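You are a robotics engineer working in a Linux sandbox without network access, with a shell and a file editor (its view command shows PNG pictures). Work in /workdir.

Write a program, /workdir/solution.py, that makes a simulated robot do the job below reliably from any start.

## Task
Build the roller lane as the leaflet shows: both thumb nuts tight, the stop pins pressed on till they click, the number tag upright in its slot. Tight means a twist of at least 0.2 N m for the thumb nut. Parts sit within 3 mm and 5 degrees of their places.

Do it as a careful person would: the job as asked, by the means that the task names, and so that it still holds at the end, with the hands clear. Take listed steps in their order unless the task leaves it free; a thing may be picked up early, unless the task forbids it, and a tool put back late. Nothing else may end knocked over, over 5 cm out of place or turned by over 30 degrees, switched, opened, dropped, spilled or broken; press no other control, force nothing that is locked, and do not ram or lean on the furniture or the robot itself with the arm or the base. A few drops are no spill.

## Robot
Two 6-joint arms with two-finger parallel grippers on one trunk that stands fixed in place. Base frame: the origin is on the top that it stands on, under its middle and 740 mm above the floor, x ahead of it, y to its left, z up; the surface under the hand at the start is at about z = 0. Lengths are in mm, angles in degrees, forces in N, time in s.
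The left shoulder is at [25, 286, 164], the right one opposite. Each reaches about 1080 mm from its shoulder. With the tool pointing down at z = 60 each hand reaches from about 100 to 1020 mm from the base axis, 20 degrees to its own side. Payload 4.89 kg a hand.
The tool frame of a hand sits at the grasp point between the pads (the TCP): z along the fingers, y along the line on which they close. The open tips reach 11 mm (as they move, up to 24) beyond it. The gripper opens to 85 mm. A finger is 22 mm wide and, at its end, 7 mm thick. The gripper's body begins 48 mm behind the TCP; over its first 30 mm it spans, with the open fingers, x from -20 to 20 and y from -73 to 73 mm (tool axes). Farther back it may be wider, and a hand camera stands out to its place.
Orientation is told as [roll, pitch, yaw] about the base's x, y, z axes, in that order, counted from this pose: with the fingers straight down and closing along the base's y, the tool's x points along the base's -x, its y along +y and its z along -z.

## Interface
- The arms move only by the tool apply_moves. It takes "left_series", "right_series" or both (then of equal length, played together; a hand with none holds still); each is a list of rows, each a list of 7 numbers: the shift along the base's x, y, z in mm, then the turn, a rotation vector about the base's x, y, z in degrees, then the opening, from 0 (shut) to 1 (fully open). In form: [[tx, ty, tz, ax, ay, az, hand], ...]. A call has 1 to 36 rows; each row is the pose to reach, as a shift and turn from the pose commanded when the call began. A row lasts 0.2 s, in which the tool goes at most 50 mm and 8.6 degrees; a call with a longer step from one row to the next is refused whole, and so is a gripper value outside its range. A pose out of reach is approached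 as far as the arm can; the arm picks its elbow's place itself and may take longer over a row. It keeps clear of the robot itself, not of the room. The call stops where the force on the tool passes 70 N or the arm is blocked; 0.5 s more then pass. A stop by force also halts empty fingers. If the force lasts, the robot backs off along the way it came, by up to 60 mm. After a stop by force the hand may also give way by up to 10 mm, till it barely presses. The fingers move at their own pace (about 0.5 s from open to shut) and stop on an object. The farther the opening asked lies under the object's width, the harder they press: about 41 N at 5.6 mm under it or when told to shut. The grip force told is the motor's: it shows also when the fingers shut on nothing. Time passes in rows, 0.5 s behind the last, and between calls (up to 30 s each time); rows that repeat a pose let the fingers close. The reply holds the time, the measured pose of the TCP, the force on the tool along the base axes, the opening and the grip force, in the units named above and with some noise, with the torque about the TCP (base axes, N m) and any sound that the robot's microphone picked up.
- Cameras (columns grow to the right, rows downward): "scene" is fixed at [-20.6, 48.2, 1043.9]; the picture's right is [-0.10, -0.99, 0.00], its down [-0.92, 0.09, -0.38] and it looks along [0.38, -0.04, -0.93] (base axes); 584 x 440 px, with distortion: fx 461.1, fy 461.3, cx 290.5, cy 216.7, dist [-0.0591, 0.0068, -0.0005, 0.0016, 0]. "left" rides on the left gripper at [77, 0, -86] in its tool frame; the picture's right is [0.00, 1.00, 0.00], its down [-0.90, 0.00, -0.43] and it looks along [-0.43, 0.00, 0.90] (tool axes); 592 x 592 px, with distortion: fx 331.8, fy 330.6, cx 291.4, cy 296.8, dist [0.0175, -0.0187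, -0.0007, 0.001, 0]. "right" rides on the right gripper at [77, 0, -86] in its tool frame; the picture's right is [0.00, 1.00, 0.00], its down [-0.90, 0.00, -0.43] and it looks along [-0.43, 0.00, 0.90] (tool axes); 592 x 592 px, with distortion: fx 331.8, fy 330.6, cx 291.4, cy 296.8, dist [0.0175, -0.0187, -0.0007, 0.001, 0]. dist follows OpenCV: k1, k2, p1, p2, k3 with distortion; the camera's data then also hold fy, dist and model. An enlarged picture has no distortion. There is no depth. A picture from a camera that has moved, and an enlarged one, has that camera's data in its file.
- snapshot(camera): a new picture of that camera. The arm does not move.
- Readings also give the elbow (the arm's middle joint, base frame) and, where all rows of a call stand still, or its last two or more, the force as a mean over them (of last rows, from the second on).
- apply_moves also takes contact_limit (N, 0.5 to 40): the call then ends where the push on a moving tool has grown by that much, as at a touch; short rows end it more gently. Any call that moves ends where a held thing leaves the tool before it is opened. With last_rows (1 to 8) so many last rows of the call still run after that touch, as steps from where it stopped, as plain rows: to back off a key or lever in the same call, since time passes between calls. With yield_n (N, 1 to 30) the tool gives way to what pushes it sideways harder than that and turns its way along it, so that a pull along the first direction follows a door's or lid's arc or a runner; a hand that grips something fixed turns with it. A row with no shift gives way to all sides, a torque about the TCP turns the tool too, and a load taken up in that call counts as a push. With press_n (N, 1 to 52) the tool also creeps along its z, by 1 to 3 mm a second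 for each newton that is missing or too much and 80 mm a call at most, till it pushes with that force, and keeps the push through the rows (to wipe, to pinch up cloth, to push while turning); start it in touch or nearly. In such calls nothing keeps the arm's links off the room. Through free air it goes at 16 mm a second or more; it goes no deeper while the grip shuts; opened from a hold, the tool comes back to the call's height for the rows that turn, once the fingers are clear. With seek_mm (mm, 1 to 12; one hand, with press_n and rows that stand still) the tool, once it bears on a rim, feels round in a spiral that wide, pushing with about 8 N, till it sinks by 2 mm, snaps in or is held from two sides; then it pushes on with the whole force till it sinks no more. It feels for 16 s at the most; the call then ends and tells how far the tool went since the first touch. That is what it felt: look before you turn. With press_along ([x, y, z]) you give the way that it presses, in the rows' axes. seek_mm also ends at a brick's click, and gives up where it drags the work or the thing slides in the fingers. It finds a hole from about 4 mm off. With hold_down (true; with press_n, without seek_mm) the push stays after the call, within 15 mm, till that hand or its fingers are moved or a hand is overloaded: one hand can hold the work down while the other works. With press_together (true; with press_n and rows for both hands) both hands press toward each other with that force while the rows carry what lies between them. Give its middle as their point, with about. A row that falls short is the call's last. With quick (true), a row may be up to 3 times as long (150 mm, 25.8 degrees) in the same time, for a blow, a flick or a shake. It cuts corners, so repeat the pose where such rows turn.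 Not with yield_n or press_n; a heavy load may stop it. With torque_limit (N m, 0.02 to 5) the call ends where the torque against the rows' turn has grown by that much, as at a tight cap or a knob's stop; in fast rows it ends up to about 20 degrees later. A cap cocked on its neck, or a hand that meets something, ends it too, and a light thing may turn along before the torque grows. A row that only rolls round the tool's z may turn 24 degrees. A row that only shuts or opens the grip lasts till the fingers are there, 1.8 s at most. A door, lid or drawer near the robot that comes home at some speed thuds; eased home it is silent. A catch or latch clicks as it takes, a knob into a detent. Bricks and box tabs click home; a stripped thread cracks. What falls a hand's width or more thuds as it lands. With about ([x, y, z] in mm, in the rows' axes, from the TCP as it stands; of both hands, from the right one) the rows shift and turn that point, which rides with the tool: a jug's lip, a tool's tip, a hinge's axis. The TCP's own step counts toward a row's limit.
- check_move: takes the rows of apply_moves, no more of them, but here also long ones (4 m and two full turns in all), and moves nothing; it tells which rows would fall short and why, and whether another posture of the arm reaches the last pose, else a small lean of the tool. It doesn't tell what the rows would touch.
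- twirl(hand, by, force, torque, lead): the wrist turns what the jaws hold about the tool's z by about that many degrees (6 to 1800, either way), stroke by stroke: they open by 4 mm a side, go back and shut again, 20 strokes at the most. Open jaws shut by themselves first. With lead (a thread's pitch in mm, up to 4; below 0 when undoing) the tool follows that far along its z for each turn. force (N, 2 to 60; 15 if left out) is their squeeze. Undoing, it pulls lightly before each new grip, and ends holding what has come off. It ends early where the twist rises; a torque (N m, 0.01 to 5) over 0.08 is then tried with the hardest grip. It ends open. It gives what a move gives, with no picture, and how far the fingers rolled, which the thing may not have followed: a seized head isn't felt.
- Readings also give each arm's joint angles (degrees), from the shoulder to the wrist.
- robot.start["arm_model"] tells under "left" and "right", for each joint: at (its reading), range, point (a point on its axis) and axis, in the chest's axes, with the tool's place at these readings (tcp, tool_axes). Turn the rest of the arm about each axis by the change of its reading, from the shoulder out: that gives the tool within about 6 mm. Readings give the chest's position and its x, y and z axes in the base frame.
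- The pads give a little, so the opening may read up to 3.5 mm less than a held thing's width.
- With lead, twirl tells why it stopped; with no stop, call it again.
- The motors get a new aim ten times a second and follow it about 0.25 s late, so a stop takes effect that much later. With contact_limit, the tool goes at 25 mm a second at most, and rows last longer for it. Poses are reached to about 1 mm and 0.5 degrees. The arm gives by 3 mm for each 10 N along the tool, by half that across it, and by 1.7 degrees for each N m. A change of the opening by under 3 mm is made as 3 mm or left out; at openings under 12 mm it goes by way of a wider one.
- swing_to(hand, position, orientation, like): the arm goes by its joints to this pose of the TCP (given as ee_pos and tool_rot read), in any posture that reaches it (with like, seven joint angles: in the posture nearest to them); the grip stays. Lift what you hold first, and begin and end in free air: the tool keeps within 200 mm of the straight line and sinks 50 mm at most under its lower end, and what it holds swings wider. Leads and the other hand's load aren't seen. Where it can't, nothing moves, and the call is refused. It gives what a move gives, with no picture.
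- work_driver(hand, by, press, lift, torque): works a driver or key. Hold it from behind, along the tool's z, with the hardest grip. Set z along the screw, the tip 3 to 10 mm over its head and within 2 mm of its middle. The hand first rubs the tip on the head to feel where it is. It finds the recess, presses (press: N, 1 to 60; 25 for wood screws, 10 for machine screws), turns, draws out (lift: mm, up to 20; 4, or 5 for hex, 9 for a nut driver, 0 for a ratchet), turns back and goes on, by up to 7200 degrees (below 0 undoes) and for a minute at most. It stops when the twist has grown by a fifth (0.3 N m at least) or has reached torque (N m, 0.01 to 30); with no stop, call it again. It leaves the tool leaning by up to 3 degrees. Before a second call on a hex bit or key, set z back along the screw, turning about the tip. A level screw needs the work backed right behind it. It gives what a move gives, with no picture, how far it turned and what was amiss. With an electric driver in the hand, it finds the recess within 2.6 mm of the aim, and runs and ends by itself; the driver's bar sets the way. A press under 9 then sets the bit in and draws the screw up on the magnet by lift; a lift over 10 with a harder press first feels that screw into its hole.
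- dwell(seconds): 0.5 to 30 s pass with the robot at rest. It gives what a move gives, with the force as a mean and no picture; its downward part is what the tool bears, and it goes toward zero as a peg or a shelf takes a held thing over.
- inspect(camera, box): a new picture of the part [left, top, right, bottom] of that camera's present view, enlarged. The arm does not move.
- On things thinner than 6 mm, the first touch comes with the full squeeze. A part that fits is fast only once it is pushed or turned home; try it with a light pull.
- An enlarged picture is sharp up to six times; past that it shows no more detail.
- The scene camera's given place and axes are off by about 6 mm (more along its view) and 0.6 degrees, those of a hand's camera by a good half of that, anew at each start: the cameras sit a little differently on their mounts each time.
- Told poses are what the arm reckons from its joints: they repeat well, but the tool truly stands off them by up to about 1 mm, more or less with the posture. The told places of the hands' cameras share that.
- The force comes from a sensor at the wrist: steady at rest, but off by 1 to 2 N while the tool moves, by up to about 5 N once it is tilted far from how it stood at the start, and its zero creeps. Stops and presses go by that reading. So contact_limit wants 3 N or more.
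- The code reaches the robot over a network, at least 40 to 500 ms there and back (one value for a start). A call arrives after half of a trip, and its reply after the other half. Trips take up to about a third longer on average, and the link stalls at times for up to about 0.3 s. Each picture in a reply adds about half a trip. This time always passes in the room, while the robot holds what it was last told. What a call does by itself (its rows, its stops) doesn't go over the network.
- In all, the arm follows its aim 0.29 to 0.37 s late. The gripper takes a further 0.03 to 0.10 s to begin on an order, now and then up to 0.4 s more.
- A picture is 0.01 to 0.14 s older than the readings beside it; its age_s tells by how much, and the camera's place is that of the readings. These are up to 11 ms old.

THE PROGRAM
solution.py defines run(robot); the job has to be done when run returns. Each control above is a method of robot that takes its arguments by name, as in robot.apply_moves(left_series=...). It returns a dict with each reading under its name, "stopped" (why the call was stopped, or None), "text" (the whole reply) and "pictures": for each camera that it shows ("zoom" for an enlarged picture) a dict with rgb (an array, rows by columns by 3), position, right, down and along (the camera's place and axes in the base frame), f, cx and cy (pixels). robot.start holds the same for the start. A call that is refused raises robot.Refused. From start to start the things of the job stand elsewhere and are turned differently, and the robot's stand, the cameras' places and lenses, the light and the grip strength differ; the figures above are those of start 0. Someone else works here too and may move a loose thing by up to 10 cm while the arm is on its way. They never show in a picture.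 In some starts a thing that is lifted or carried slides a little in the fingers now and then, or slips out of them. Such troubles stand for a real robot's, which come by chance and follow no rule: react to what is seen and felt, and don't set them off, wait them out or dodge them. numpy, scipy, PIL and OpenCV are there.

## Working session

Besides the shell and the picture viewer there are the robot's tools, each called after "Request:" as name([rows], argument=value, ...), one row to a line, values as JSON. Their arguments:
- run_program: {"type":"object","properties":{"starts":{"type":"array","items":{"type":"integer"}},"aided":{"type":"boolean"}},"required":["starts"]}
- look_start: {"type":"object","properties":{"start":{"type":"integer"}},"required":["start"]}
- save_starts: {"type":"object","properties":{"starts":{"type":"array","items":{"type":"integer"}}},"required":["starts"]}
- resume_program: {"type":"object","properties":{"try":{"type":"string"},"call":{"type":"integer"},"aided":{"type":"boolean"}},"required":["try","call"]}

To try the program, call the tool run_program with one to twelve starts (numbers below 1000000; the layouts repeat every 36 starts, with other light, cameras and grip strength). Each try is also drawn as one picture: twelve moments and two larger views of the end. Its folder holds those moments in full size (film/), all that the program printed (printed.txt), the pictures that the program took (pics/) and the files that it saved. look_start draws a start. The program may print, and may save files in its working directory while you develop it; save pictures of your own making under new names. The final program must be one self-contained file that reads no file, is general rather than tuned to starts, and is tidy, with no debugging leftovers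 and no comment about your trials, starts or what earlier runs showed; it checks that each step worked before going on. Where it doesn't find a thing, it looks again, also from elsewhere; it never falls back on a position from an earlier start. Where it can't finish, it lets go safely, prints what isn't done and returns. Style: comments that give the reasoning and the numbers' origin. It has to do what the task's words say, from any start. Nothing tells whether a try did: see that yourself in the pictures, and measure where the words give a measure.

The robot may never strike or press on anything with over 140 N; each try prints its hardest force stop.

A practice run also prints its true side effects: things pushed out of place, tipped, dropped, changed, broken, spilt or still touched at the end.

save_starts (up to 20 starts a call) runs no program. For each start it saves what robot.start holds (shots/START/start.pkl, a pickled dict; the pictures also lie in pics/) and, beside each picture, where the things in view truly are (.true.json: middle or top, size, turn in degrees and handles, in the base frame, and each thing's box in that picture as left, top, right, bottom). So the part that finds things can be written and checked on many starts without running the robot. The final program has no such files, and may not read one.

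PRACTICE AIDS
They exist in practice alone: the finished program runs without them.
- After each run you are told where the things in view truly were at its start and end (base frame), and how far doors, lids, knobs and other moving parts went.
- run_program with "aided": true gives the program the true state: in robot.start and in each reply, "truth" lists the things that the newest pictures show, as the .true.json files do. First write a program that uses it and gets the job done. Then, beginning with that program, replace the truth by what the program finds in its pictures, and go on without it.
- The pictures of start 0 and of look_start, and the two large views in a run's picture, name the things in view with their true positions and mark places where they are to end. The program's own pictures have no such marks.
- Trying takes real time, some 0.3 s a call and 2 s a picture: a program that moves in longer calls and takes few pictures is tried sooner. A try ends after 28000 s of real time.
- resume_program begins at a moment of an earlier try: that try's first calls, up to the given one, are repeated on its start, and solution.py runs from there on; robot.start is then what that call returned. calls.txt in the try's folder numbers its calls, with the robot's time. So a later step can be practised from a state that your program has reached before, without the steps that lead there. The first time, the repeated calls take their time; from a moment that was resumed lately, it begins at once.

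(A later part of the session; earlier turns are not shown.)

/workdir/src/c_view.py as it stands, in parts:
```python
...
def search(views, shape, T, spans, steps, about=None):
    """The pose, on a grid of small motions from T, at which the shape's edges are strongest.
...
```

Request:
run_program(starts=[34], aided=true)

```text
start 34: the program ran to its end; ended at 307 s after 108 calls; force stops 0; side effects: none; picture: runs/032_start34/film.png
truly, at the start (base frame, mm): lane frame middle [305.0, -61.0, 33.0], turned -89.0 degrees; tag reader middle [530.0, 262.0, 8.0], turned 176.0 degrees; lane roller middle [294.0, -291.0, 24.0], turned -87.0 degrees; brake roller middle [304.0, -458.0, 24.0], turned -87.0 degrees; lane roller middle [297.0, -333.0, 24.0], turned -87.0 degrees; lane roller middle [299.0, -375.0, 24.0], turned -87.0 degrees; lane roller middle [301.0, -416.0, 24.0], turned -87.0 degrees; lane roller middle [306.0, -500.0, 24.0], turned -87.0 degrees; guide rail middle [407.0, -73.0, 7.0], turned -88.0 degrees; guide rail middle [477.0, -50.0, 7.0], turned -92.0 degrees; stop bar middle [440.0, 308.0, 6.0], turned 180.0 degrees; number tag middle [320.0, 202.0, 24.0], turned -24.0 degrees; stop pin middle [492.0, 190.0, 11.0], turned -85.0 degrees; leaflet middle [625.0, -70.0, 133.0], turned -90.0 degrees; roller holder middle [300.0, -396.0, 14.0], turned -87.0 degrees; tag holder middle [320.0, 202.0, 10.0], turned -114.0 degrees
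truly, at the end (base frame, mm): lane frame middle [305.0, -61.0, 33.0], turned -89.0 degrees; tag reader middle [530.0, 262.0, 8.0], turned 176.0 degrees; lane roller middle [294.0, -291.0, 24.0], turned -87.0 degrees; brake roller middle [304.0, -458.0, 24.0], turned -87.0 degrees; lane roller middle [297.0, -333.0, 24.0], turned -87.0 degrees; lane roller middle [299.0, -375.0, 24.0], turned -87.0 degrees; lane roller middle [301.0, -416.0, 24.0], turned -87.0 degrees; lane roller middle [306.0, -500.0, 24.0], turned -87.0 degrees; guide rail middle [407.0, -73.0, 7.0], turned -88.0 degrees; guide rail middle [477.0, -50.0, 7.0], turned -92.0 degrees; stop bar middle [302.0, 70.0, 36.0], turned 91.0 degrees; stop pin middle [328.0, 70.0, 53.0], turned -163.0 degrees
The lane is built.
```

```bash
cd /workdir && grep "z aim\|proud" runs/032_start34/notes.txt | tail -12 | cut -c1-420
```

```text
  [74 229s] lower proud -0.3 off [ 0.32 -0.66] deg 0.62 
  [82 245s] lower proud 1.58 off [-0.08  0.12] deg 0.29 touch 1N
      z aim 73.26 to 73.26 at 71.86 F [-4.3 -4.3 27.4] open 16.1 {'press_n': 28, 'press_along': [0, 0, -1]} | , 1.0]] | heard: snap
      z aim 73.26 to 73.26 at 71.76 F [-0.2 -0.8  0. ] open 30.1 {} | 
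      z aim 73.26 to 73.26 at 71.86 F [-0.2 -0.5  0.2] open 30.1 {} | 
      z aim 73.26 to 126.26 at 113.66 F [-0.5 -0.8 -0.8] open 30.1 {} | 
  [92 266s] lower proud -0.22 off [0.51 0.04] deg 0.25 
  [100 283s] lower proud 1.09 off [0.41 0.49] deg 0.16 touch 2N
      z aim 73.06 to 73.06 at 71.66 F [-5.5 -6.9 27.4] open 15.5 {'press_n': 28, 'press_along': [0, 0, -1]} | , 1.0]] | heard: snap
      z aim 73.06 to 73.06 at 71.56 F [-0.4 -1.   0.2] open 30.4 {} | 
      z aim 73.06 to 73.06 at 71.66 F [-0.4 -1.1  0.4] open 30.4 {} | 
      z aim 73.06 to 126.06 at 113.16 F [-0.4 -0.7 -0.4] open 30.4 {} | 
```

```bash
cd /workdir && cat > dev/stats.py <<'E'
import re,sys,glob,collections,numpy as np
D=collections.defaultdict(list)
for f in sorted(sum((glob.glob('/workdir/runs/%s/notes.txt'%g) for g in sys.argv[1:]),[])):
    run=f.split('/')[-2].replace('_start','_'); kind=''; phase=''
    for l in open(f):
        m=re.search(r'===== (.*?) (left|right)',l)
        if m: kind=m.group(1).split()[-1]; phase='pick'
        if ' pick opening' in l: phase='put'; D['grip'].append((float(l.split()[-1]),run))
        m=re.search(r'screw_on (\S+) (\S+)',l)
        if m: D['twist'].append((float(m.group(1)),run)); D['turns'].append((float(m.group(2)),run))
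        m=re.search(r'lower proud (\S+)',l)
        if m: D['proud %s %s'%(phase,kind if phase=='put' else '')].append((float(m.group(1)),run))
        m=re.search(r' locate #\d+ (.*?) \[(.*?)\]',l)
        if m: D['locate '+m.group(1)].append((max(map(float,m.group(2).split(','))),run))
        m=re.search(r' in_hand #\d+ \[(.*?)\]',l)
        if m: D['in_hand '+kind].append((max(map(float,m.group(1).split(','))),run))
        m=re.search(r' locate_frame \[(.*?)\]',l)
        if m: D['frame'].append((max(map(float,m.group(1).split(','))),run))
        m=re.search(r' put #\d+ \[.*\((\S+), array',l)
        if m and kind!='tag': D['put '+kind].append((float(m.group(1)),run))
        m=re.search(r'EXAM #\d+ (.*?) q (\S+)',l)
        if m: D['exam '+m.group(1)].append((float(m.group(2)),run))
        if 'SEEK' in l: D['seek'].append((0,run+kind))
for k in sorted(D):
    v=sorted(D[k]); print(k,len(v),'lo',*['%.2f(%s)'%x for x in v[:2]],'med %.2f'%v[len(v)//2][0],'hi',*['%.2f(%s)'%x for x in v[-2:]] if k.split()[0] in('proud','twist','turns','seek') else '')
E
python3 dev/stats.py "03[01]*"
```

```text
exam guide rail 2 lo 1.15(030_23) 1.21(030_20) med 1.21 hi
exam lane roller 3 lo 0.86(031_27) 0.90(030_22) med 0.90 hi
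exam number tag 14 lo 1.09(030_20) 1.10(031_27) med 1.21 hi
exam stop bar 1 lo 1.15(031_33) med 1.15 hi
exam tag holder 1 lo 0.81(031_23) med 0.81 hi
exam tag reader 2 lo 0.97(031_27) 1.12(031_35) med 1.12 hi
frame 439 lo 0.36(031_33) 0.39(030_24) med 0.72 hi
grip 221 lo 18.40(031_28) 19.20(030_25) med 34.20 hi
in_hand bar 15 lo 0.47(031_33) 0.90(031_31) med 0.95 hi
in_hand nut 28 lo 0.59(030_25) 0.65(030_20) med 0.74 hi
in_hand pin 28 lo 0.51(031_26) 0.54(031_33) med 0.64 hi
in_hand rail 29 lo 0.88(030_24) 0.90(031_28) med 0.92 hi
in_hand reader 16 lo 0.86(030_22) 0.87(031_31) med 0.95 hi
in_hand roller 90 lo 0.50(031_30) 0.55(030_25) med 0.75 hi
locate brake roller 15 lo 0.56(031_33) 0.57(031_27) med 0.67 hi
locate guide rail 32 lo 0.45(030_23) 0.95(030_24) med 0.97 hi
locate lane roller 78 lo 0.63(030_25) 0.66(031_27) med 0.73 hi
locate number tag 14 lo 0.65(031_35) 0.74(031_33) med 0.93 hi
locate roller tray 90 lo 0.42(031_31) 0.55(031_33) med 0.70 hi
locate stop bar 15 lo 0.83(031_33) 0.85(031_27) med 0.91 hi
locate stop pin 28 lo 0.70(031_23) 0.74(031_23) med 0.83 hi
locate tag holder 14 lo 0.51(031_23) 0.58(030_24) med 0.66 hi
locate tag reader 17 lo 0.73(030_21) 0.82(030_25) med 0.92 hi
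locate thumb nut 28 lo 0.47(030_25) 0.47(031_29) med 0.56 hi
proud pick  226 lo -0.91(031_28) -0.87(030_24) med 0.04 hi 0.91(031_35) 6.57(030_20)
proud put bar 15 lo -1.10(031_31) -0.30(031_28) med 0.06 hi 0.47(031_27) 24.58(031_33)
proud put nut 28 lo 5.13(030_24) 5.13(031_30) med 6.32 hi 11.53(030_20) 12.39(031_35)
proud put pin 28 lo 0.92(030_25) 1.23(031_29) med 1.76 hi 11.80(031_23) 12.36(031_35)
proud put rail 29 lo -0.32(031_27) -0.21(031_23) med 0.19 hi 24.91(030_21) 26.16(031_29)
proud put reader 15 lo 0.09(031_30) 0.30(031_35) med 0.68 hi 4.96(031_28) 6.17(030_21)
proud put roller 90 lo -0.97(031_31) -0.80(031_23) med -0.02 hi 10.38(030_25) 13.33(030_22)
proud put tag 14 lo 0.13(030_21) 0.21(031_35) med 0.66 hi 12.75(031_27) 14.76(031_28)
put bar 15 lo 0.47(031_33) 0.90(031_28) med 0.93 hi
put nut 28 lo 0.51(030_25) 0.52(031_23) med 0.61 hi
put pin 28 lo 0.74(031_33) 0.74(031_33) med 0.78 hi
put rail 29 lo 0.81(031_31) 0.82(030_25) med 0.88 hi
put reader 15 lo 0.75(030_24) 0.77(030_23) med 0.83 hi
put roller 90 lo 0.55(030_20) 0.55(030_25) med 0.68 hi
seek 21 lo 0.00(030_20nut) 0.00(030_21rail) med 0.00 hi 0.00(031_35nut) 0.00(031_35pin)
turns 28 lo 5.98(031_27) 5.98(031_28) med 6.00 hi 6.03(031_27) 6.03(031_29)
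twist 28 lo 0.24(030_25) 0.25(031_30) med 0.32 hi 0.39(031_35) 0.40(031_33)
```

```bash
cd /workdir && ls && cat build.sh && wc -l src/*.py && ls runs 2>/dev/null | tail -5
```

```text
build.sh
dev
pics
runs
shots
solution.py
src
start0
tmp
#!/bin/sh
cd /workdir
if [ "$1" = final ]; then cat src/[a-y]_*.py > solution.py; else cat src/[a-y]_*.py dev/tail.py dev/hooks.py $2 > solution.py; fi
python3 -m py_compile solution.py && rm -rf __pycache__
   213 src/a_geom.py
   195 src/b_parts.py
   292 src/c_view.py
   223 src/d_arm.py
   164 src/f_room.py
   180 src/g_plan.py
   259 src/h_eyes.py
   221 src/i_find.py
   288 src/k_job.py
  2035 total
031_start31
031_start33
031_start34
031_start35
032_start34
```

```bash
cd /workdir && cat src/a_geom.py src/b_parts.py
```

```text
import copy
import itertools
from dataclasses import dataclass

import cv2
import numpy as np
from scipy.spatial.transform import Rotation

# ----------------------------------------------------------------------------------------------
# Poses. A pose is a 4 x 4 matrix; lengths are in mm and angles in degrees throughout.
# ----------------------------------------------------------------------------------------------

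EX, EY, EZ = np.eye(3)


class Trouble(Exception):
    """Something didn't work out; the message tells what was seen or felt."""


class Hopeless(Trouble):
    """Trying again is of no use."""


def rot(vector):
    return Rotation.from_rotvec(np.radians(vector)).as_matrix()


def rotvec(matrix):
    return np.degrees(Rotation.from_matrix(matrix[:3, :3]).as_rotvec())


def pose(place=(0, 0, 0), axes=None):
    T = np.eye(4)
    T[:3, 3] = place
    if axes is not None:
        T[:3, :3] = axes
    return T


def shift(x=0.0, y=0.0, z=0.0):
    return pose((x, y, z))


def turn(x=0.0, y=0.0, z=0.0):
    return pose(axes=rot((x, y, z)))


def flat(x, y, z, yaw):
    return pose((x, y, z), rot((0, 0, yaw)))


def nudge(six):
    """A small motion given as three shifts and a rotation vector."""
    return pose(six[:3], rot(six[3:6]))


def inv(T):
    return pose(-T[:3, :3].T @ T[:3, 3], T[:3, :3].T)


def apply(T, points):
    return np.asarray(points, float) @ T[:3, :3].T + T[:3, 3]


def norm(v):
    return np.linalg.norm(v, axis=-1)


def unit(v):
    return v / np.maximum(norm(v), 1e-9)[..., None]


def yaw_of(T):
    return np.degrees(np.arctan2(T[1, 0], T[0, 0]))


def wrap(angle, period=360.0):
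    return (angle + period / 2) % period - period / 2


def angle_between(a, b):
    return np.degrees(np.arccos(np.clip(np.dot(unit(a), unit(b)), -1, 1)))


def gap(A, B):
    """How far two poses are apart: (mm, degrees)."""
    return norm(A[:3, 3] - B[:3, 3]), norm(rotvec(inv(A) @ B))


# ----------------------------------------------------------------------------------------------
# Shapes: the edges that a camera can see, and the solids that hide them or are in the way.
# ----------------------------------------------------------------------------------------------

class Shape:
    def __init__(self, spacing):
        self.spacing = spacing
        self.points = np.zeros((0, 3))
        self.tangents = np.zeros((0, 3))
        self.boxes = []  # (low corner, high corner)
        self.drums = []  # (axis number, middle, half length, radius)
        self.tubes = []  # drums whose two outlines are used as edges
        self.low, self.high = np.full(3, np.inf), np.full(3, -np.inf)  # a box around all solids

    def _add(self, points, tangents):
        self.points = np.vstack([self.points, points])
        self.tangents = np.vstack([self.tangents, np.broadcast_to(tangents, points.shape)])

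    def _enclose(self, low, high):
        self.low, self.high = np.minimum(self.low, low), np.maximum(self.high, high)

    def _fractions(self, length, widest=np.inf):
        count = max(2, round(length / min(self.spacing, widest)))
        return (np.arange(count)[:, None] + 0.5) / count

    def line(self, a, b, widest=np.inf):
        a, b = np.array(a, float), np.array(b, float)
        self._add(a + (b - a) * self._fractions(norm(b - a), widest), unit(b - a))

    def outline(self, corners):
        for a, b in zip(corners, corners[1:] + corners[:1]):
            self.line(a, b)

    def rectangle(self, x0, x1, y0, y1, z):
        self.outline([(x0, y0, z), (x1, y0, z), (x1, y1, z), (x0, y1, z)])

    def ring(self, middle, radius, axis=2, count=16):
        a = np.linspace(0, 2 * np.pi, count, endpoint=False)[:, None]
        u, v = np.eye(3)[(axis + 1) % 3], np.eye(3)[(axis + 2) % 3]
        self._add(np.array(middle) + radius * (np.cos(a) * u + np.sin(a) * v),
                  np.cos(a) * v - np.sin(a) * u)

    def box(self, x0, x1, y0, y1, z0, z1, edges=False):
        self.boxes.append((np.minimum((x0, y0, z0), (x1, y1, z1)).astype(float),
                           np.maximum((x0, y0, z0), (x1, y1, z1)).astype(float)))
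        self._enclose(*self.boxes[-1])
        if edges:
            self.rectangle(x0, x1, y0, y1, z0)
            self.rectangle(x0, x1, y0, y1, z1)
            for x, y in itertools.product((x0, x1), (y0, y1)):
                self.line((x, y, z0), (x, y, z1))

    def drum(self, middle, length, radius, axis=2, outlines=True):
        self.drums.append((axis, np.array(middle, float), length / 2, radius))
        half = np.where(np.arange(3) == axis, length / 2, radius)
        self._enclose(middle - half, middle + half)
        if outlines:
            self.tubes.append(self.drums[-1])

    @property
    def middle(self):
        return (self.low + self.high) / 2

    @property
    def core(self):
        """Points well inside the shape, in its upper half."""
        steps = itertools.product((-0.3, 0, 0.3), np.linspace(-0.3, 0.3, 7), (0, 0.15, 0.3))
        return self.middle + np.array(list(steps)) * (self.high - self.low)

    def lowest(self, up):
        """The height of the lowest point, with this direction upward."""
        return min([np.minimum(low * up, high * up).sum() for low, high in self.boxes]
                   + [middle @ up - half * abs(up[axis]) - radius * np.sqrt(max(1 - up[axis] ** 2, 0))
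                      for axis, middle, half, radius in self.drums])

    def extent(self, direction):
        return -self.lowest(direction) - self.lowest(-direction)

    def edges(self, eye):
        """Points and tangents of all edges, with the outlines of round bodies as seen from eye."""
        points, tangents = [self.points], [self.tangents]
        for axis, middle, half, radius in self.tubes:
            along = np.eye(3)[axis]
            out = (eye - middle) * (1 - along)
            if norm(out) > 2 * radius:
                c = radius / norm(out)
                steps = (self._fractions(2 * half, radius / 2) * 2 - 1) * half * along
                for side in (-1, 1):
                    rim = c * unit(out) + side * np.sqrt(1 - c * c) * np.cross(along, unit(out))
                    points.append(middle + radius * rim + steps)
                    tangents.append(np.broadcast_to(along, steps.shape))
        return np.vstack(points), np.vstack(tangents)

    def hides(self, points, eye, grow):
        """Which points a solid, grown by so much, hides from eye (all in this shape's axes)."""
        ray = eye - points
        ray = np.where(np.abs(ray) < 1e-9, 1e-9, ray)
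        hidden = np.zeros(len(points), bool)
        for low, high in self.boxes:
            a, b = (low - grow - points) / ray, (high + grow - points) / ray
            enter, leave = np.minimum(a, b).max(1), np.maximum(a, b).min(1)
            hidden |= np.maximum(enter, 0) < np.minimum(leave, 1)
        for axis, middle, half, radius in self.drums:
            p = points - middle
            a, b = (-half - grow - p[:, axis]) / ray[:, axis], (half + grow - p[:, axis]) / ray[:, axis]
            enter, leave = np.maximum(np.minimum(a, b), 0), np.minimum(np.maximum(a, b), 1)
            across = 1 - np.eye(3)[axis]
            p, r = p * across, ray * across
            nearest = np.clip(-(p * r).sum(1) / (r * r).sum(1), enter, leave)
            hidden |= (enter < leave) & (norm(p + nearest[:, None] * r) < radius + grow)
        return hidden

    def distance(self, points):
        """Distance of each point from the nearest solid; below zero inside one."""
        best = np.full(len(points), np.inf)
        for low, high in self.boxes:
            d = np.maximum(low - points, points - high)
            best = np.minimum(best, norm(np.maximum(d, 0)) + np.minimum(d.max(1), 0))
        for axis, middle, half, radius in self.drums:
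            p = points - middle
            d = np.c_[np.abs(p[:, axis]) - half, norm(p * (1 - np.eye(3)[axis])) - radius]
            best = np.minimum(best, norm(np.maximum(d, 0)) + np.minimum(d.max(1), 0))
        return best

# ----------------------------------------------------------------------------------------------
# The kit, as measured in close pictures. A part's own axes: z up as it sits in the lane, the
# fingers close along x, and y is its long side. The frame's: origin on the table midway between
# the studs, x from the deck toward the open end.
# ----------------------------------------------------------------------------------------------

NOTCHES = (-115, -69, -23, 23, 69, 115)
TRAY_SLOTS = (-105, -63, -21, 21, 63, 105)
SIDES = (-1, 1)
# The strokes of the "P4" on either face of the tag, in mm to the right of its middle and up from its foot.
NUMBER = [[(-11, 18), (-11, 32), (-4, 32), (-2, 28), (-4, 24), (-11, 24)], [(9, 18), (9, 32), (2, 22), (12, 22)]]


def trough_shape(first, last, notches, inner, floor, top):
    """A floor between two notched walls, as both the frame and the roller tray have."""
    s = Shape(7)
    ends = [first] + [x + e for x in notches for e in (-5.4, 5.4)] + [last]
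    for g in SIDES:
        for a, b in zip(ends[::2], ends[1::2]):
            s.rectangle(a, b, g * inner, g * 71, top)
        s.box(first, last, g * inner, g * 71, 0, top)
        s.line((first, g * 71, 0), (last, g * 71, 0))
        s.line((last, g * 71, 0), (last, g * 71, top))
    s.rectangle(first, last, -inner, inner, floor)
    s.box(first, last, -inner, inner, 0, floor)
    return s


def frame_shape():
    s = trough_shape(-140, 150, NOTCHES, 57, 7, 40)
    for g in SIDES:
        s.line((-205, g * 71, 0), (-140, g * 71, 0))
        for x, y, top, radius, tip in ((-92, 64, 49, 2.5, 1.3), (92, 64, 49, 2.5, 1.3),
                                       (0, 64, 66, 3, 2), (-158, 26, 56, 3, 1.8)):
            s.ring((x, g * y, top), tip, count=8)
            s.drum((x, g * y, (top + 30) / 2), top - 30, radius)
        s.line((g * 21, -29, 13), (g * 21, 29, 13))
        s.line((-194 + g * 4.5, -20, 30), (-194 + g * 4.5, 20, 30))
        s.line((-198, g * 20.75, 30), (-190, g * 20.75, 30), widest=1)  # the tag's slot has little play lengthwise
        s.box(g * 18, g * 21, -29, 29, 7, 13)
        s.line((-205, g * 71, 0), (-205, g * 71, 30))
    s.rectangle(-205, -140, -71, 71, 30)
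    s.line((-205, -71, 0), (-205, 71, 0))
    s.box(-205, -140, -71, 71, 0, 30)
    return s


def reader_shape():
    s = Shape(3)
    s.box(-16.7, 16.7, -24.7, 24.7, 0.3, 13.7, edges=True)  # 34 x 50 x 14 with rounded edges
    return s


def roller_shape():
    s = Shape(4)
    s.drum((0, 0, 0), 106, 11, axis=1)
    s.drum((0, 0, 0), 110, 9, axis=1, outlines=False)
    for g in SIDES:
        s.drum((0, g * 62, 0), 14, 3, axis=1)
        s.ring((0, g * 53, 0), 11, axis=1, count=24)
        s.ring((0, g * 55, 0), 9, axis=1, count=24)
        s.ring((0, g * 69, 0), 2.8, axis=1, count=8)
    return s


def holed_bar_shape(width, length, height, holes):
    s = Shape(length / 30)
    s.box(-width / 2, width / 2, -length / 2, length / 2, 0, height, edges=True)
    for y, radius in holes:
        s.ring((0, y, height), radius)
    return s


def tag_shape():
    s = Shape(3)
    s.box(-2, 2, -20, 20, 0.3, 35.7, edges=True)
    return s


def nut_shape():
    s = Shape(3)
    s.drum((0, 0, 2.5), 5, 6.8)
    s.drum((0, 0, 10.7), 11, 12.6)
    s.ring((0, 0, 5.2), 12.6, count=36)
    s.ring((0, 0, 16.3), 12.6, count=36)
    s.ring((0, 0, 17), 5.3)  # the brass bush
    s.ring((0, 0, 17), 3.3)
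    s.ring((0, 0, 0), 6.8)
    s.ring((0, 0, 0), 3.3)
    return s


def pin_shape():
    s = Shape(2)
    s.drum((0, 0, 9.5), 19, 8)
    s.drum((0, 0, 20.5), 3, 4.5, outlines=False)
    s.ring((0, 0, 0), 8, count=24)
    s.ring((0, 0, 19), 8, count=24)
    s.ring((0, 0, 22), 4.5)
    return s


def tag_holder_shape():
    s = Shape(4)
    for g in SIDES:
        s.box(g * 4.5, g * 20, -30, 30, 0, 20, edges=True)
    return s


FRAME, TRAY, TAG_HOLDER = frame_shape(), trough_shape(-125, 125, TRAY_SLOTS, 58, 6, 28), tag_holder_shape()


class Kind:
    """A kind of thing.

    colour, size: its look from above, at the height `level` over the table.
    tips, floor: in own axes, where the fingertips belong, and how low their corners may come.
    slack: how much wider than the thing the fingers open.
    others: second-best grips, each as (turned by, shifted along it by, raised by).
    entry: how far above its place it first meets the lane.
    falls: the other ways in which it can come to rest, as rotation vectors.
    holds: for a tray or holder, the height of the origin of what sits in it."""

    def __init__(self, name, shape, colour, size, level, tips=0, floor=0, slack=14, others=(), entry=0, falls=(),
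                 holds=0):
        self.name, self.shape, self.colour, self.size, self.level = name, shape, colour, size, level
        self.tips, self.floor, self.slack, self.others, self.entry = tips, floor, slack, others, entry
        self.holds = holds
        self.round = size[0] == size[1]
        self.turns = np.arange(0, 360, 15 if self.round else 180)  # after these it is the same thing
        # Its poses on the table, the upright one first.
        self.rests = [pose((0, 0, -shape.lowest(rot(v)[2])), rot(v)) for v in [(0, 0, 0), *falls]]

    def rest_of(self, T):
        """The way of resting that is nearest to this pose."""
        return max(self.rests, key=lambda rest: rest[2, :3] @ T[2, :3])


class Thing:
    def __init__(self, kind, at):
        self.kind, self.shape, self.at = kind, kind.shape, at
        self.placed = False
        self.loose = kind in (NUT, PIN)  # it has yet to be tightened or pressed on
        self.lost = False  # it isn't at `at` any more
        self.examined = False  # `at` is fresh from pictures from several sides
        self.not_at = []  # poses at which the fingers felt nothing
        self.carrier = None  # the tray, holder or frame that it sits in

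    @property
    def middle(self):
        return apply(self.at, self.shape.middle)

    def covers(self, points, grow=0.0):
        """Whether points lie over the thing's footprint, grown by so much."""
        local = apply(inv(self.at), points * (1, 1, 0) + self.middle * EZ)
        return ((local > self.shape.low - grow) & (local < self.shape.high + grow)).all(-1)


ON_SIDE, ON_FLANK, ON_TOP = (90, 0, 0), (0, 90, 0), (180, 0, 0)
ON_BOSS = (42, 0, 0)  # a nut leaning on the rims of its boss and its body

LANE = Kind("frame", FRAME, "solid", (355, 142), 20)
ROLLER_TRAY = Kind("roller tray", TRAY, "solid", (250, 142), 20, holds=23.5)
HOLDER = Kind("tag holder", TAG_HOLDER, "black", (40, 60), 12, holds=6)
# The reader is taken above the pocket's rim, and a roller with the fingers in the 20 mm gaps beside it.
READER = Kind("tag reader", reader_shape(), "orange", (34, 50), 10, tips=7, floor=7, others=[(90, 0, 0)], entry=6)
BRAKE = Kind("brake roller", roller_shape(), "black", (22, 110), 11, tips=-5.5, floor=-10, slack=7, entry=16)
ROLLER = Kind("lane roller", BRAKE.shape, "white", (22, 110), 11, tips=-5.5, floor=-10, slack=7, entry=16)
RAIL = Kind("guide rail", holed_bar_shape(14, 260, 14, ((-92, 3.3), (0, 3.7), (92, 3.3))), "blue", (14, 260), 9,
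            tips=3.5, floor=3, slack=10, others=[(0, 0, 4), (0, 46, 0), (0, -46, 0), (0, 46, 4), (0, -46, 4)],
            entry=26, falls=[ON_FLANK])
NUT = Kind("thumb nut", nut_shape(), "black", (26, 26), 10, tips=5, floor=3, entry=12, falls=[ON_BOSS, ON_SIDE, ON_TOP])
BAR = Kind("stop bar", holed_bar_shape(22, 100, 12, ((-26, 3.7), (26, 3.7))), "red", (22, 100), 8,
           tips=3, floor=2.5, slack=9, others=[(0, 36, 0), (0, -36, 0)], entry=26, falls=[ON_FLANK])
PIN = Kind("stop pin", pin_shape(), "yellow", (16, 16), 12, tips=6, floor=3, entry=14, falls=[ON_SIDE, ON_TOP])
TAG = Kind("number tag", tag_shape(), "solid", (4, 40), 20, tips=22, floor=17, entry=14, falls=[ON_FLANK])

# The leaflet's steps in order: what goes where, in the frame's axes. The brake roller takes the
# second notch from the stop end.
STEPS = ([(READER, shift(0, 0, 7)), (BRAKE, shift(NOTCHES[1], 0, 35))]
         + [(ROLLER, shift(x, 0, 35)) for x in NOTCHES if x != NOTCHES[1]]
         + [(RAIL, flat(0, g * 64, 40, 90)) for g in SIDES]
         + [(NUT, shift(0, g * 64, 54)) for g in SIDES]
         + [(BAR, shift(-158, 0, 30))]
         + [(PIN, shift(-158, g * 26, 42)) for g in SIDES]
         + [(TAG, shift(-194, 0, 16))])


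def seats_in(carrier, kind):
    """The places in a frame, tray or holder that take this kind of thing."""
    if carrier is LANE:
        return [place for part, place in STEPS if part.shape is kind.shape]
    if carrier is ROLLER_TRAY and kind.shape is ROLLER.shape:
        return [shift(x, 0, carrier.holds) for x in TRAY_SLOTS]
    return [shift(0, 0, carrier.holds)] if (carrier, kind) == (HOLDER, TAG) else []
```

```bash
cd /workdir && cat src/c_view.py
```

```text
# ----------------------------------------------------------------------------------------------
# Pictures, and fitting a shape's edges to them.
# ----------------------------------------------------------------------------------------------

EDGE = 0.12  # slope of a just usable edge, about three times that of the cameras' grain
TABLE_X = (-30, 710)  # where a thing can lie between the table's near edge and the wall


class View:
    """One picture. `told` is the camera's pose as the robot tells it, `at` the corrected one."""

    def __init__(self, picture, mount_error=np.eye(4), table=0.0, robot_parts=(), mat=None, things=()):
        self.rgb = np.ascontiguousarray(picture["rgb"])
        axes = np.array([picture["right"], picture["down"], picture["along"]], float).T
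        self.told = pose(picture["position"] - table * EZ, Rotation.from_matrix(axes).as_matrix())
        self.at = self.told @ mount_error
        self.focal = np.array([picture["f"], picture.get("fy", picture["f"])], float)
        self.middle = np.array([picture["cx"], picture["cy"]], float)
        self.dist = np.array(picture.get("dist", np.zeros(5)), float)
        self.size = np.array(self.rgb.shape[1::-1])
        self.blockers = self.robot_parts = list(robot_parts)  # (shape, pose) of what may stand in front
        self.things = things  # the kit
        self.mat = mat  # the mat's colour in this camera
        self._slopes, self._colours, self._clear = {}, None, None

    @property
    def eye(self):
        return self.at[:3, 3]

    def among_things(self, but):
        """The same picture, less what the kit's other things hide."""
        view = copy.copy(self)
        view.blockers = self.robot_parts + [(t.shape, t.at) for t in self.things if t is not but and not t.lost]
        return view

    def lens(self, q):
        """Pixels of points given in the camera's axes."""
        depth = np.maximum(q[..., 2], 1e-3)
        x, y = np.clip(q[..., 0] / depth, -1.6, 1.6), np.clip(q[..., 1] / depth, -1.6, 1.6)
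        k1, k2, p1, p2, k3 = self.dist
        r = x * x + y * y
        g = 1 + r * (k1 + r * (k2 + r * k3))
        return np.stack([x * g + 2 * p1 * x * y + p2 * (r + 2 * x * x),
                         y * g + p1 * (r + 2 * y * y) + 2 * p2 * x * y], -1) * self.focal + self.middle

    def project(self, points):
        return self.lens(apply(inv(self.at), points))

    def rays(self, pixels):
        K = np.array([[self.focal[0], 0, self.middle[0]], [0, self.focal[1], self.middle[1]], [0, 0, 1]])
        xy = cv2.undistortPoints(np.asarray(pixels, float).reshape(-1, 1, 2), K, self.dist).reshape(-1, 2)
        return np.c_[xy, np.ones(len(xy))] @ self.at[:3, :3].T

    def on_level(self, pixels, z):
        rays = self.rays(pixels)
        return self.eye + rays * ((z - self.eye[2]) / np.minimum(rays[:, 2], -1e-3))[:, None]

    def shows(self, points, border=4):
        """Which points lie in the picture with no known thing in front of them."""
        q = apply(inv(self.at), points)
        pixels = self.lens(q)
        seen = (q[:, 2] > 30) & (pixels > border).all(1) & (pixels < self.size - 1 - border).all(1)
        seen[seen] = ~self.behind(self.blockers, points[seen])
        return seen

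    def behind(self, solids, points):
        hidden = np.zeros(len(points), bool)
        for shape, T in solids:
            back = inv(T)
            hidden[~hidden] = shape.hides(apply(back, points[~hidden]), apply(back, self.eye), 0.5)
        return hidden

    def slopes(self, blur):
        """Colour slopes along the columns and rows. The root evens out dark and bright edges."""
        if blur not in self._slopes:
            soft = cv2.GaussianBlur(np.sqrt(self.rgb.astype(np.float32)), (0, 0), blur)
            scale = blur / 8  # a step then gives the same slope at any blur
            self._slopes[blur] = (cv2.Sobel(soft, -1, 1, 0, scale=scale), cv2.Sobel(soft, -1, 0, 1, scale=scale))
        return self._slopes[blur]

    def edge_strength(self, pixels, normals, blur):
        """How strong an edge across the normals is at these pixels (rows by columns by 2)."""
        at = pixels.astype(np.float32)
        gx, gy = (cv2.remap(g, at[..., 0], at[..., 1], cv2.INTER_LINEAR) for g in self.slopes(blur))
        nx, ny = normals[..., :1], normals[..., 1:]
        return np.maximum(norm(gx * nx + gy * ny) - norm(gx * ny - gy * nx), 0)

    def own_edges(self, shape, T):
        """The shape's edge points that face the camera (own axes), their pixels and the edges' normals there."""
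        eye = apply(inv(T), self.eye)
        points, tangents = shape.edges(eye)
        keep = ~shape.hides(points, eye, -0.2) & (norm(np.cross(tangents, unit(eye - points))) > 0.25)  # not end on
        points, tangents = points[keep], tangents[keep]
        pixels = self.project(apply(T, points))
        along = unit(self.project(apply(T, points + 0.1 * tangents)) - pixels)
        return points, pixels, along[:, ::-1] * (1, -1)

    def visible_edges(self, shape, T):
        """Those of them that nothing else hides."""
        edges = self.own_edges(shape, T)
        keep = self.shows(apply(T, edges[0]))
        return [values[keep] for values in edges]

    def match(self, shape, T, reach):
        """For each visible edge point, the best edge in the picture within reach (mm) across it."""
        points, pixels, normals = self.visible_edges(shape, T)
        if len(points) == 0:
            return points, pixels, normals, np.zeros(0), np.ones(0)
        per_mm = self.focal[0] / apply(inv(self.at) @ T, points)[:, 2]
        span = np.maximum(reach * per_mm, 1.5)
        steps = np.arange(-np.ceil(span.max()) - 1, np.ceil(span.max()) + 2)
        blur = 1.0 if span.mean() < 10 else 1.6
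        strength = self.edge_strength(pixels[:, None] + steps[:, None] * normals[:, None], normals[:, None], blur)
        left, mid, right = strength[:, :-2], strength[:, 1:-1], strength[:, 2:]
        off = np.abs(steps[1:-1]) / span[:, None]
        merit = np.where((mid >= left) & (mid > right) & (off <= 1), mid / (mid + EDGE) * (1 - 0.6 * off), 0)
        rows, best = np.arange(len(points)), merit.argmax(1)
        a, b, c = left[rows, best], mid[rows, best], right[rows, best]
        peak = steps[1:-1][best] + np.clip(0.5 * (a - c) / np.minimum(a - 2 * b + c, -1e-6), -0.5, 0.5)
        weight = np.where(merit[rows, best] > 0, b * b / (b * b + EDGE * EDGE), 0)
        return points, pixels + peak[:, None] * normals, normals, weight, per_mm

    def misses(self, match, T):
        """How far (mm) the matched edges lie from those of the shape at pose T."""
        points, pixels, normals, _, per_mm = match
        return ((self.project(apply(T, points)) - pixels) * normals).sum(1) / per_mm

    def colours(self):
        """For each colour of the kit, how well each pixel fits it, from 0 to 1.

        Logarithms less those of the mat cancel the light and the camera's cast. In `green` the mat
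        then lies at 0, greys near -0.14, blue at -0.33, red at -0.45 and yellow at 0.3; in `red`
        greys lie at 0.3, orange at 0.7 and red at 1.1."""
        if self._colours is None:
            r, g, b = cv2.split(log_colours(self.rgb) - self.mat)
            green, red = g - 0.3 * r - 0.7 * b, r - g
            mat = ramp(abs(green - 0.01), 0.11, 0.07) * ramp(red, 0.24, 0.16) * ramp(abs(g + 0.2), 0.6, 0.5)
            grey = (1 - mat) * ramp(green, 0.1, 0.05) * ramp(red, 0.6, 0.5)
            self._colours = {
                "mat": mat, "solid": 1 - mat, "light": g,
                "black": grey * ramp(g, -0.05, -0.25) * ramp(b, 0.1, -0.1),
                "white": grey * ramp(g, -0.05, 0.2) * ramp(green, -0.32, -0.26),
                "yellow": ramp(green, 0.07, 0.15) * ramp(red, 0.05, 0.15),
                "orange": ramp(red, 0.42, 0.55) * ramp(green, -0.34, -0.26) * ramp(green, 0.14, 0.06),
                "red": ramp(red, 0.5, 0.7) * ramp(green, -0.2, -0.3),
                "blue": ramp(green, -0.2, -0.27) * ramp(red, 0.5, 0.35) * ramp(b, -0.3, -0.1)}
        return self._colours

    def lookup(self, colours, points):
        """These colours' shares at points (rows by columns by 3), and whether the robot lets them be seen."""
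        if self._clear is None:
            pixels = np.stack(np.meshgrid(*(np.arange(2.0, n, 4) for n in self.size)), -1)
            clear = ~self.behind(self.robot_parts, self.on_level(pixels.reshape(-1, 2), 0)).reshape(pixels.shape[:2])
            self._clear = cv2.resize(cv2.erode(clear.astype(np.float32), None), tuple(self.size))
        at = self.project(points).astype(np.float32)
        seen = cv2.remap(self._clear, at, None, cv2.INTER_LINEAR)
        return np.array([cv2.remap(self.colours()[c], at, None, cv2.INTER_LINEAR) * seen for c in colours] + [seen])


def ramp(x, zero, one):
    return np.clip((x - zero) / (one - zero), 0, 1)


def log_colours(rgb):
    return np.log(cv2.GaussianBlur(rgb.astype(np.float32), (0, 0), 0.8) + 5)


def mat_colour(views):
    """The mat is the greenest third of what these overviews show above the fingers."""
    pixels = np.vstack([log_colours(v.rgb)[:v.size[1] // 2:4, ::4].reshape(-1, 3) for v in views])
    green = pixels @ (-0.3, 1, -0.7)
    return np.median(pixels[green > np.percentile(green, 70)], 0)


def share(views, colour, shape, T):
    """The share of this colour where the pictures show the core of a shape."""
    points = apply(T, shape.core)
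    pixels = [view.project(points[view.shows(points)]).round().astype(int) for view in views]
    found = np.concatenate([view.colours()[colour][p[:, 1], p[:, 0]] for view, p in zip(views, pixels)])
    return found.sum() / max(len(found), 10)


def coloured(views, kind, T):
    """Whether the colour is right, where it tells anything: a holder shows its contents, and a
    standing tag's faces take on the colour of the mat."""
    return kind.holds or kind is TAG or share(views, kind.colour, kind.shape, T) > 0.4


def contrast(views, colour, shape, T):
    """How much more of this colour the pictures show within a shape's outline than just around it."""
    found = []
    for view in views:
        if view.shows(apply(T, shape.core)).mean() > 0.3:
            outline = cv2.convexHull(view.project(apply(T, shape.points)).round().astype(np.int32))
            inside = cv2.fillConvexPoly(np.zeros(view.rgb.shape[:2], np.uint8), outline, 1)
            around = cv2.dilate(inside, None, iterations=8) - cv2.dilate(inside, None, iterations=2)
            found.append(cv2.mean(view.colours()[colour], inside)[0] - cv2.mean(view.colours()[colour], around)[0])
    return sum(found) / max(len(found), 2)


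def search(views, shape, T, spans, steps, about=None):
    """The pose, on a grid of small motions from T, at which the shape's edges are strongest.

    The motions count in the axes, and turn round the origin, of the pose `about`, else of T."""
    about = T if about is None else about
    grid = np.array(list(itertools.product(*(np.arange(-s, s + 1e-6, d) for s, d in zip(spans, steps)))))
    turns = Rotation.from_rotvec(np.radians(grid[:, 3:])).as_matrix()
    score, count = np.zeros(len(grid)), 1
    for view in views:
        points, _, normals = view.visible_edges(shape, T)
        every = len(points) // 200 + 1
        points, normals = apply(inv(about) @ T, points[::every]), normals[::every]
        if len(points):
            moved = apply(about, np.einsum("nij,kj->nki", turns, points) + grid[:, None, :3])
            blur = np.clip(round(0.6 * max(steps[:3]) * view.focal[0] / norm(view.eye - T[:3, 3])), 1, 4)
            strength = view.edge_strength(view.project(moved), normals[None], blur)
            score += (strength / (strength + 2 * EDGE)).sum(1)
            count += len(points)
    # Of two poses that fit about as well, the nearer one wins.
    score *= (1 - 0.1 * (np.abs(grid) / np.maximum(spans, 1e-6)).max(1)) / count
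    return about @ nudge(grid[score.argmax()]) @ inv(about) @ T, score.max()


def settle(misses, weights, guess, spread, scale):
    """Robust least squares for values that are expected within their spread of zero."""
    spread = np.array(spread, float)
    for _ in range(3):
        miss = misses(guess)
        slopes = np.array([(misses(guess + 0.01 * e) - miss) / 0.01 if s else 0 * miss
                           for e, s in zip(np.eye(len(guess)), spread)]).T * spread
        # Edge errors come in runs, so all points together count as 20 that are good to 0.25 mm.
        w = weights / (1 + (miss / scale) ** 2) * 20 / 0.25 ** 2 / max(weights.sum(), 20)
        normal = slopes.T @ (w[:, None] * slopes) + np.eye(len(guess))
        guess = guess - spread * np.linalg.solve(normal, slopes.T @ (w * miss) + guess / np.maximum(spread, 1e-9))
    return guess


def fit(views, shape, T, spread, reaches=(1.5, 1, 0.7), about=None):
    """The pose near T that puts the shape's edges on those in the pictures, and the share that fit."""
    about = T if about is None else about
    local, six = inv(about) @ T, np.zeros(6)
    for reach in reaches:
        matches = [view.match(shape, about @ nudge(six) @ local, reach) for view in views]
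        weights = np.concatenate([m[3] for m in matches])

        def misses(six):
            return np.concatenate([view.misses(m, about @ nudge(six) @ local) for view, m in zip(views, matches)])

        if len(weights) < 12:
            return T, 0.0
        six = settle(misses, weights, six, spread, reach / 3)
    allowed = np.maximum(0.5, 0.8 / np.concatenate([m[4] for m in matches]))
    return about @ nudge(six) @ local, float(np.mean(weights * (np.abs(misses(six)) < allowed)))


def spot(views, colour, size, level, near, radius, taken):
    """Patches of this colour and size, seen from above: (score, x, y, yaw), the best first.

    A patch scores by its colour inside, times the mat in a band around it. The places of the
    things that are taken count as unseen."""
    cell = max(2.0, round(np.sqrt(min(size)) / 2))
    half = np.array(size) / 2
    reach = norm(half) + 18
    xs = np.arange(max(near[0] - radius, TABLE_X[0]) - reach, min(near[0] + radius, TABLE_X[1]) + reach, cell)
    ys = np.arange(near[1] - radius - reach, near[1] + radius + reach, cell)
    points = np.stack(np.meshgrid(xs, ys, [level], indexing="ij"), -1)[:, :, 0]
    maps = sum(view.lookup((colour, "mat"), points) for view in views)
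    for thing in taken:
        maps[:, thing.covers(points, 4)] = 0
    inner, outer, seen = maps / np.maximum(maps[2], 1)
    steps = np.arange(-round(reach / cell), round(reach / cell) + 1) * cell
    offsets = np.stack(np.meshgrid(steps, steps, indexing="ij"), -1)
    best, best_yaw = np.zeros(seen.shape), np.zeros(seen.shape)
    for yaw in [0] if size[0] == size[1] else np.arange(0, 180, min(10, 900 / max(size))):
        local = offsets @ rot((0, 0, yaw))[:2, :2]
        out = norm(local) - half[0] if size[0] == size[1] else (np.abs(local) - half).max(-1)
        score = 1.0
        for image, zone, most in ((inner, out < 0, 0.9), (outer, (out > 4) & (out < 14), 0.7)):
            kernel = zone.astype(np.float32) / zone.sum()
            # What no view shows counts neither way, as long as most is seen.
            score = score * cv2.filter2D(image, -1, kernel) / np.maximum(cv2.filter2D(seen, -1, kernel), most)
        best_yaw[score > best] = yaw
        best = np.maximum(best, score)
    best[norm(points[..., :2] - near[:2]) > radius] = 0
    best[(xs < TABLE_X[0]) | (xs > TABLE_X[1])] = 0
    while best.max() > 0.1:
        i, j = np.unravel_index(best.argmax(), best.shape)
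        yield best[i, j], xs[i], ys[j], best_yaw[i, j]
        # Patches this near are the same one, as views disagree by up to 20 mm.
        local = (points[..., :2] - (xs[i], ys[j])) @ rot((0, 0, best_yaw[i, j]))[:2, :2]
        best[(np.abs(local) < np.maximum(1.5 * half, 24)).all(-1)] = 0
```

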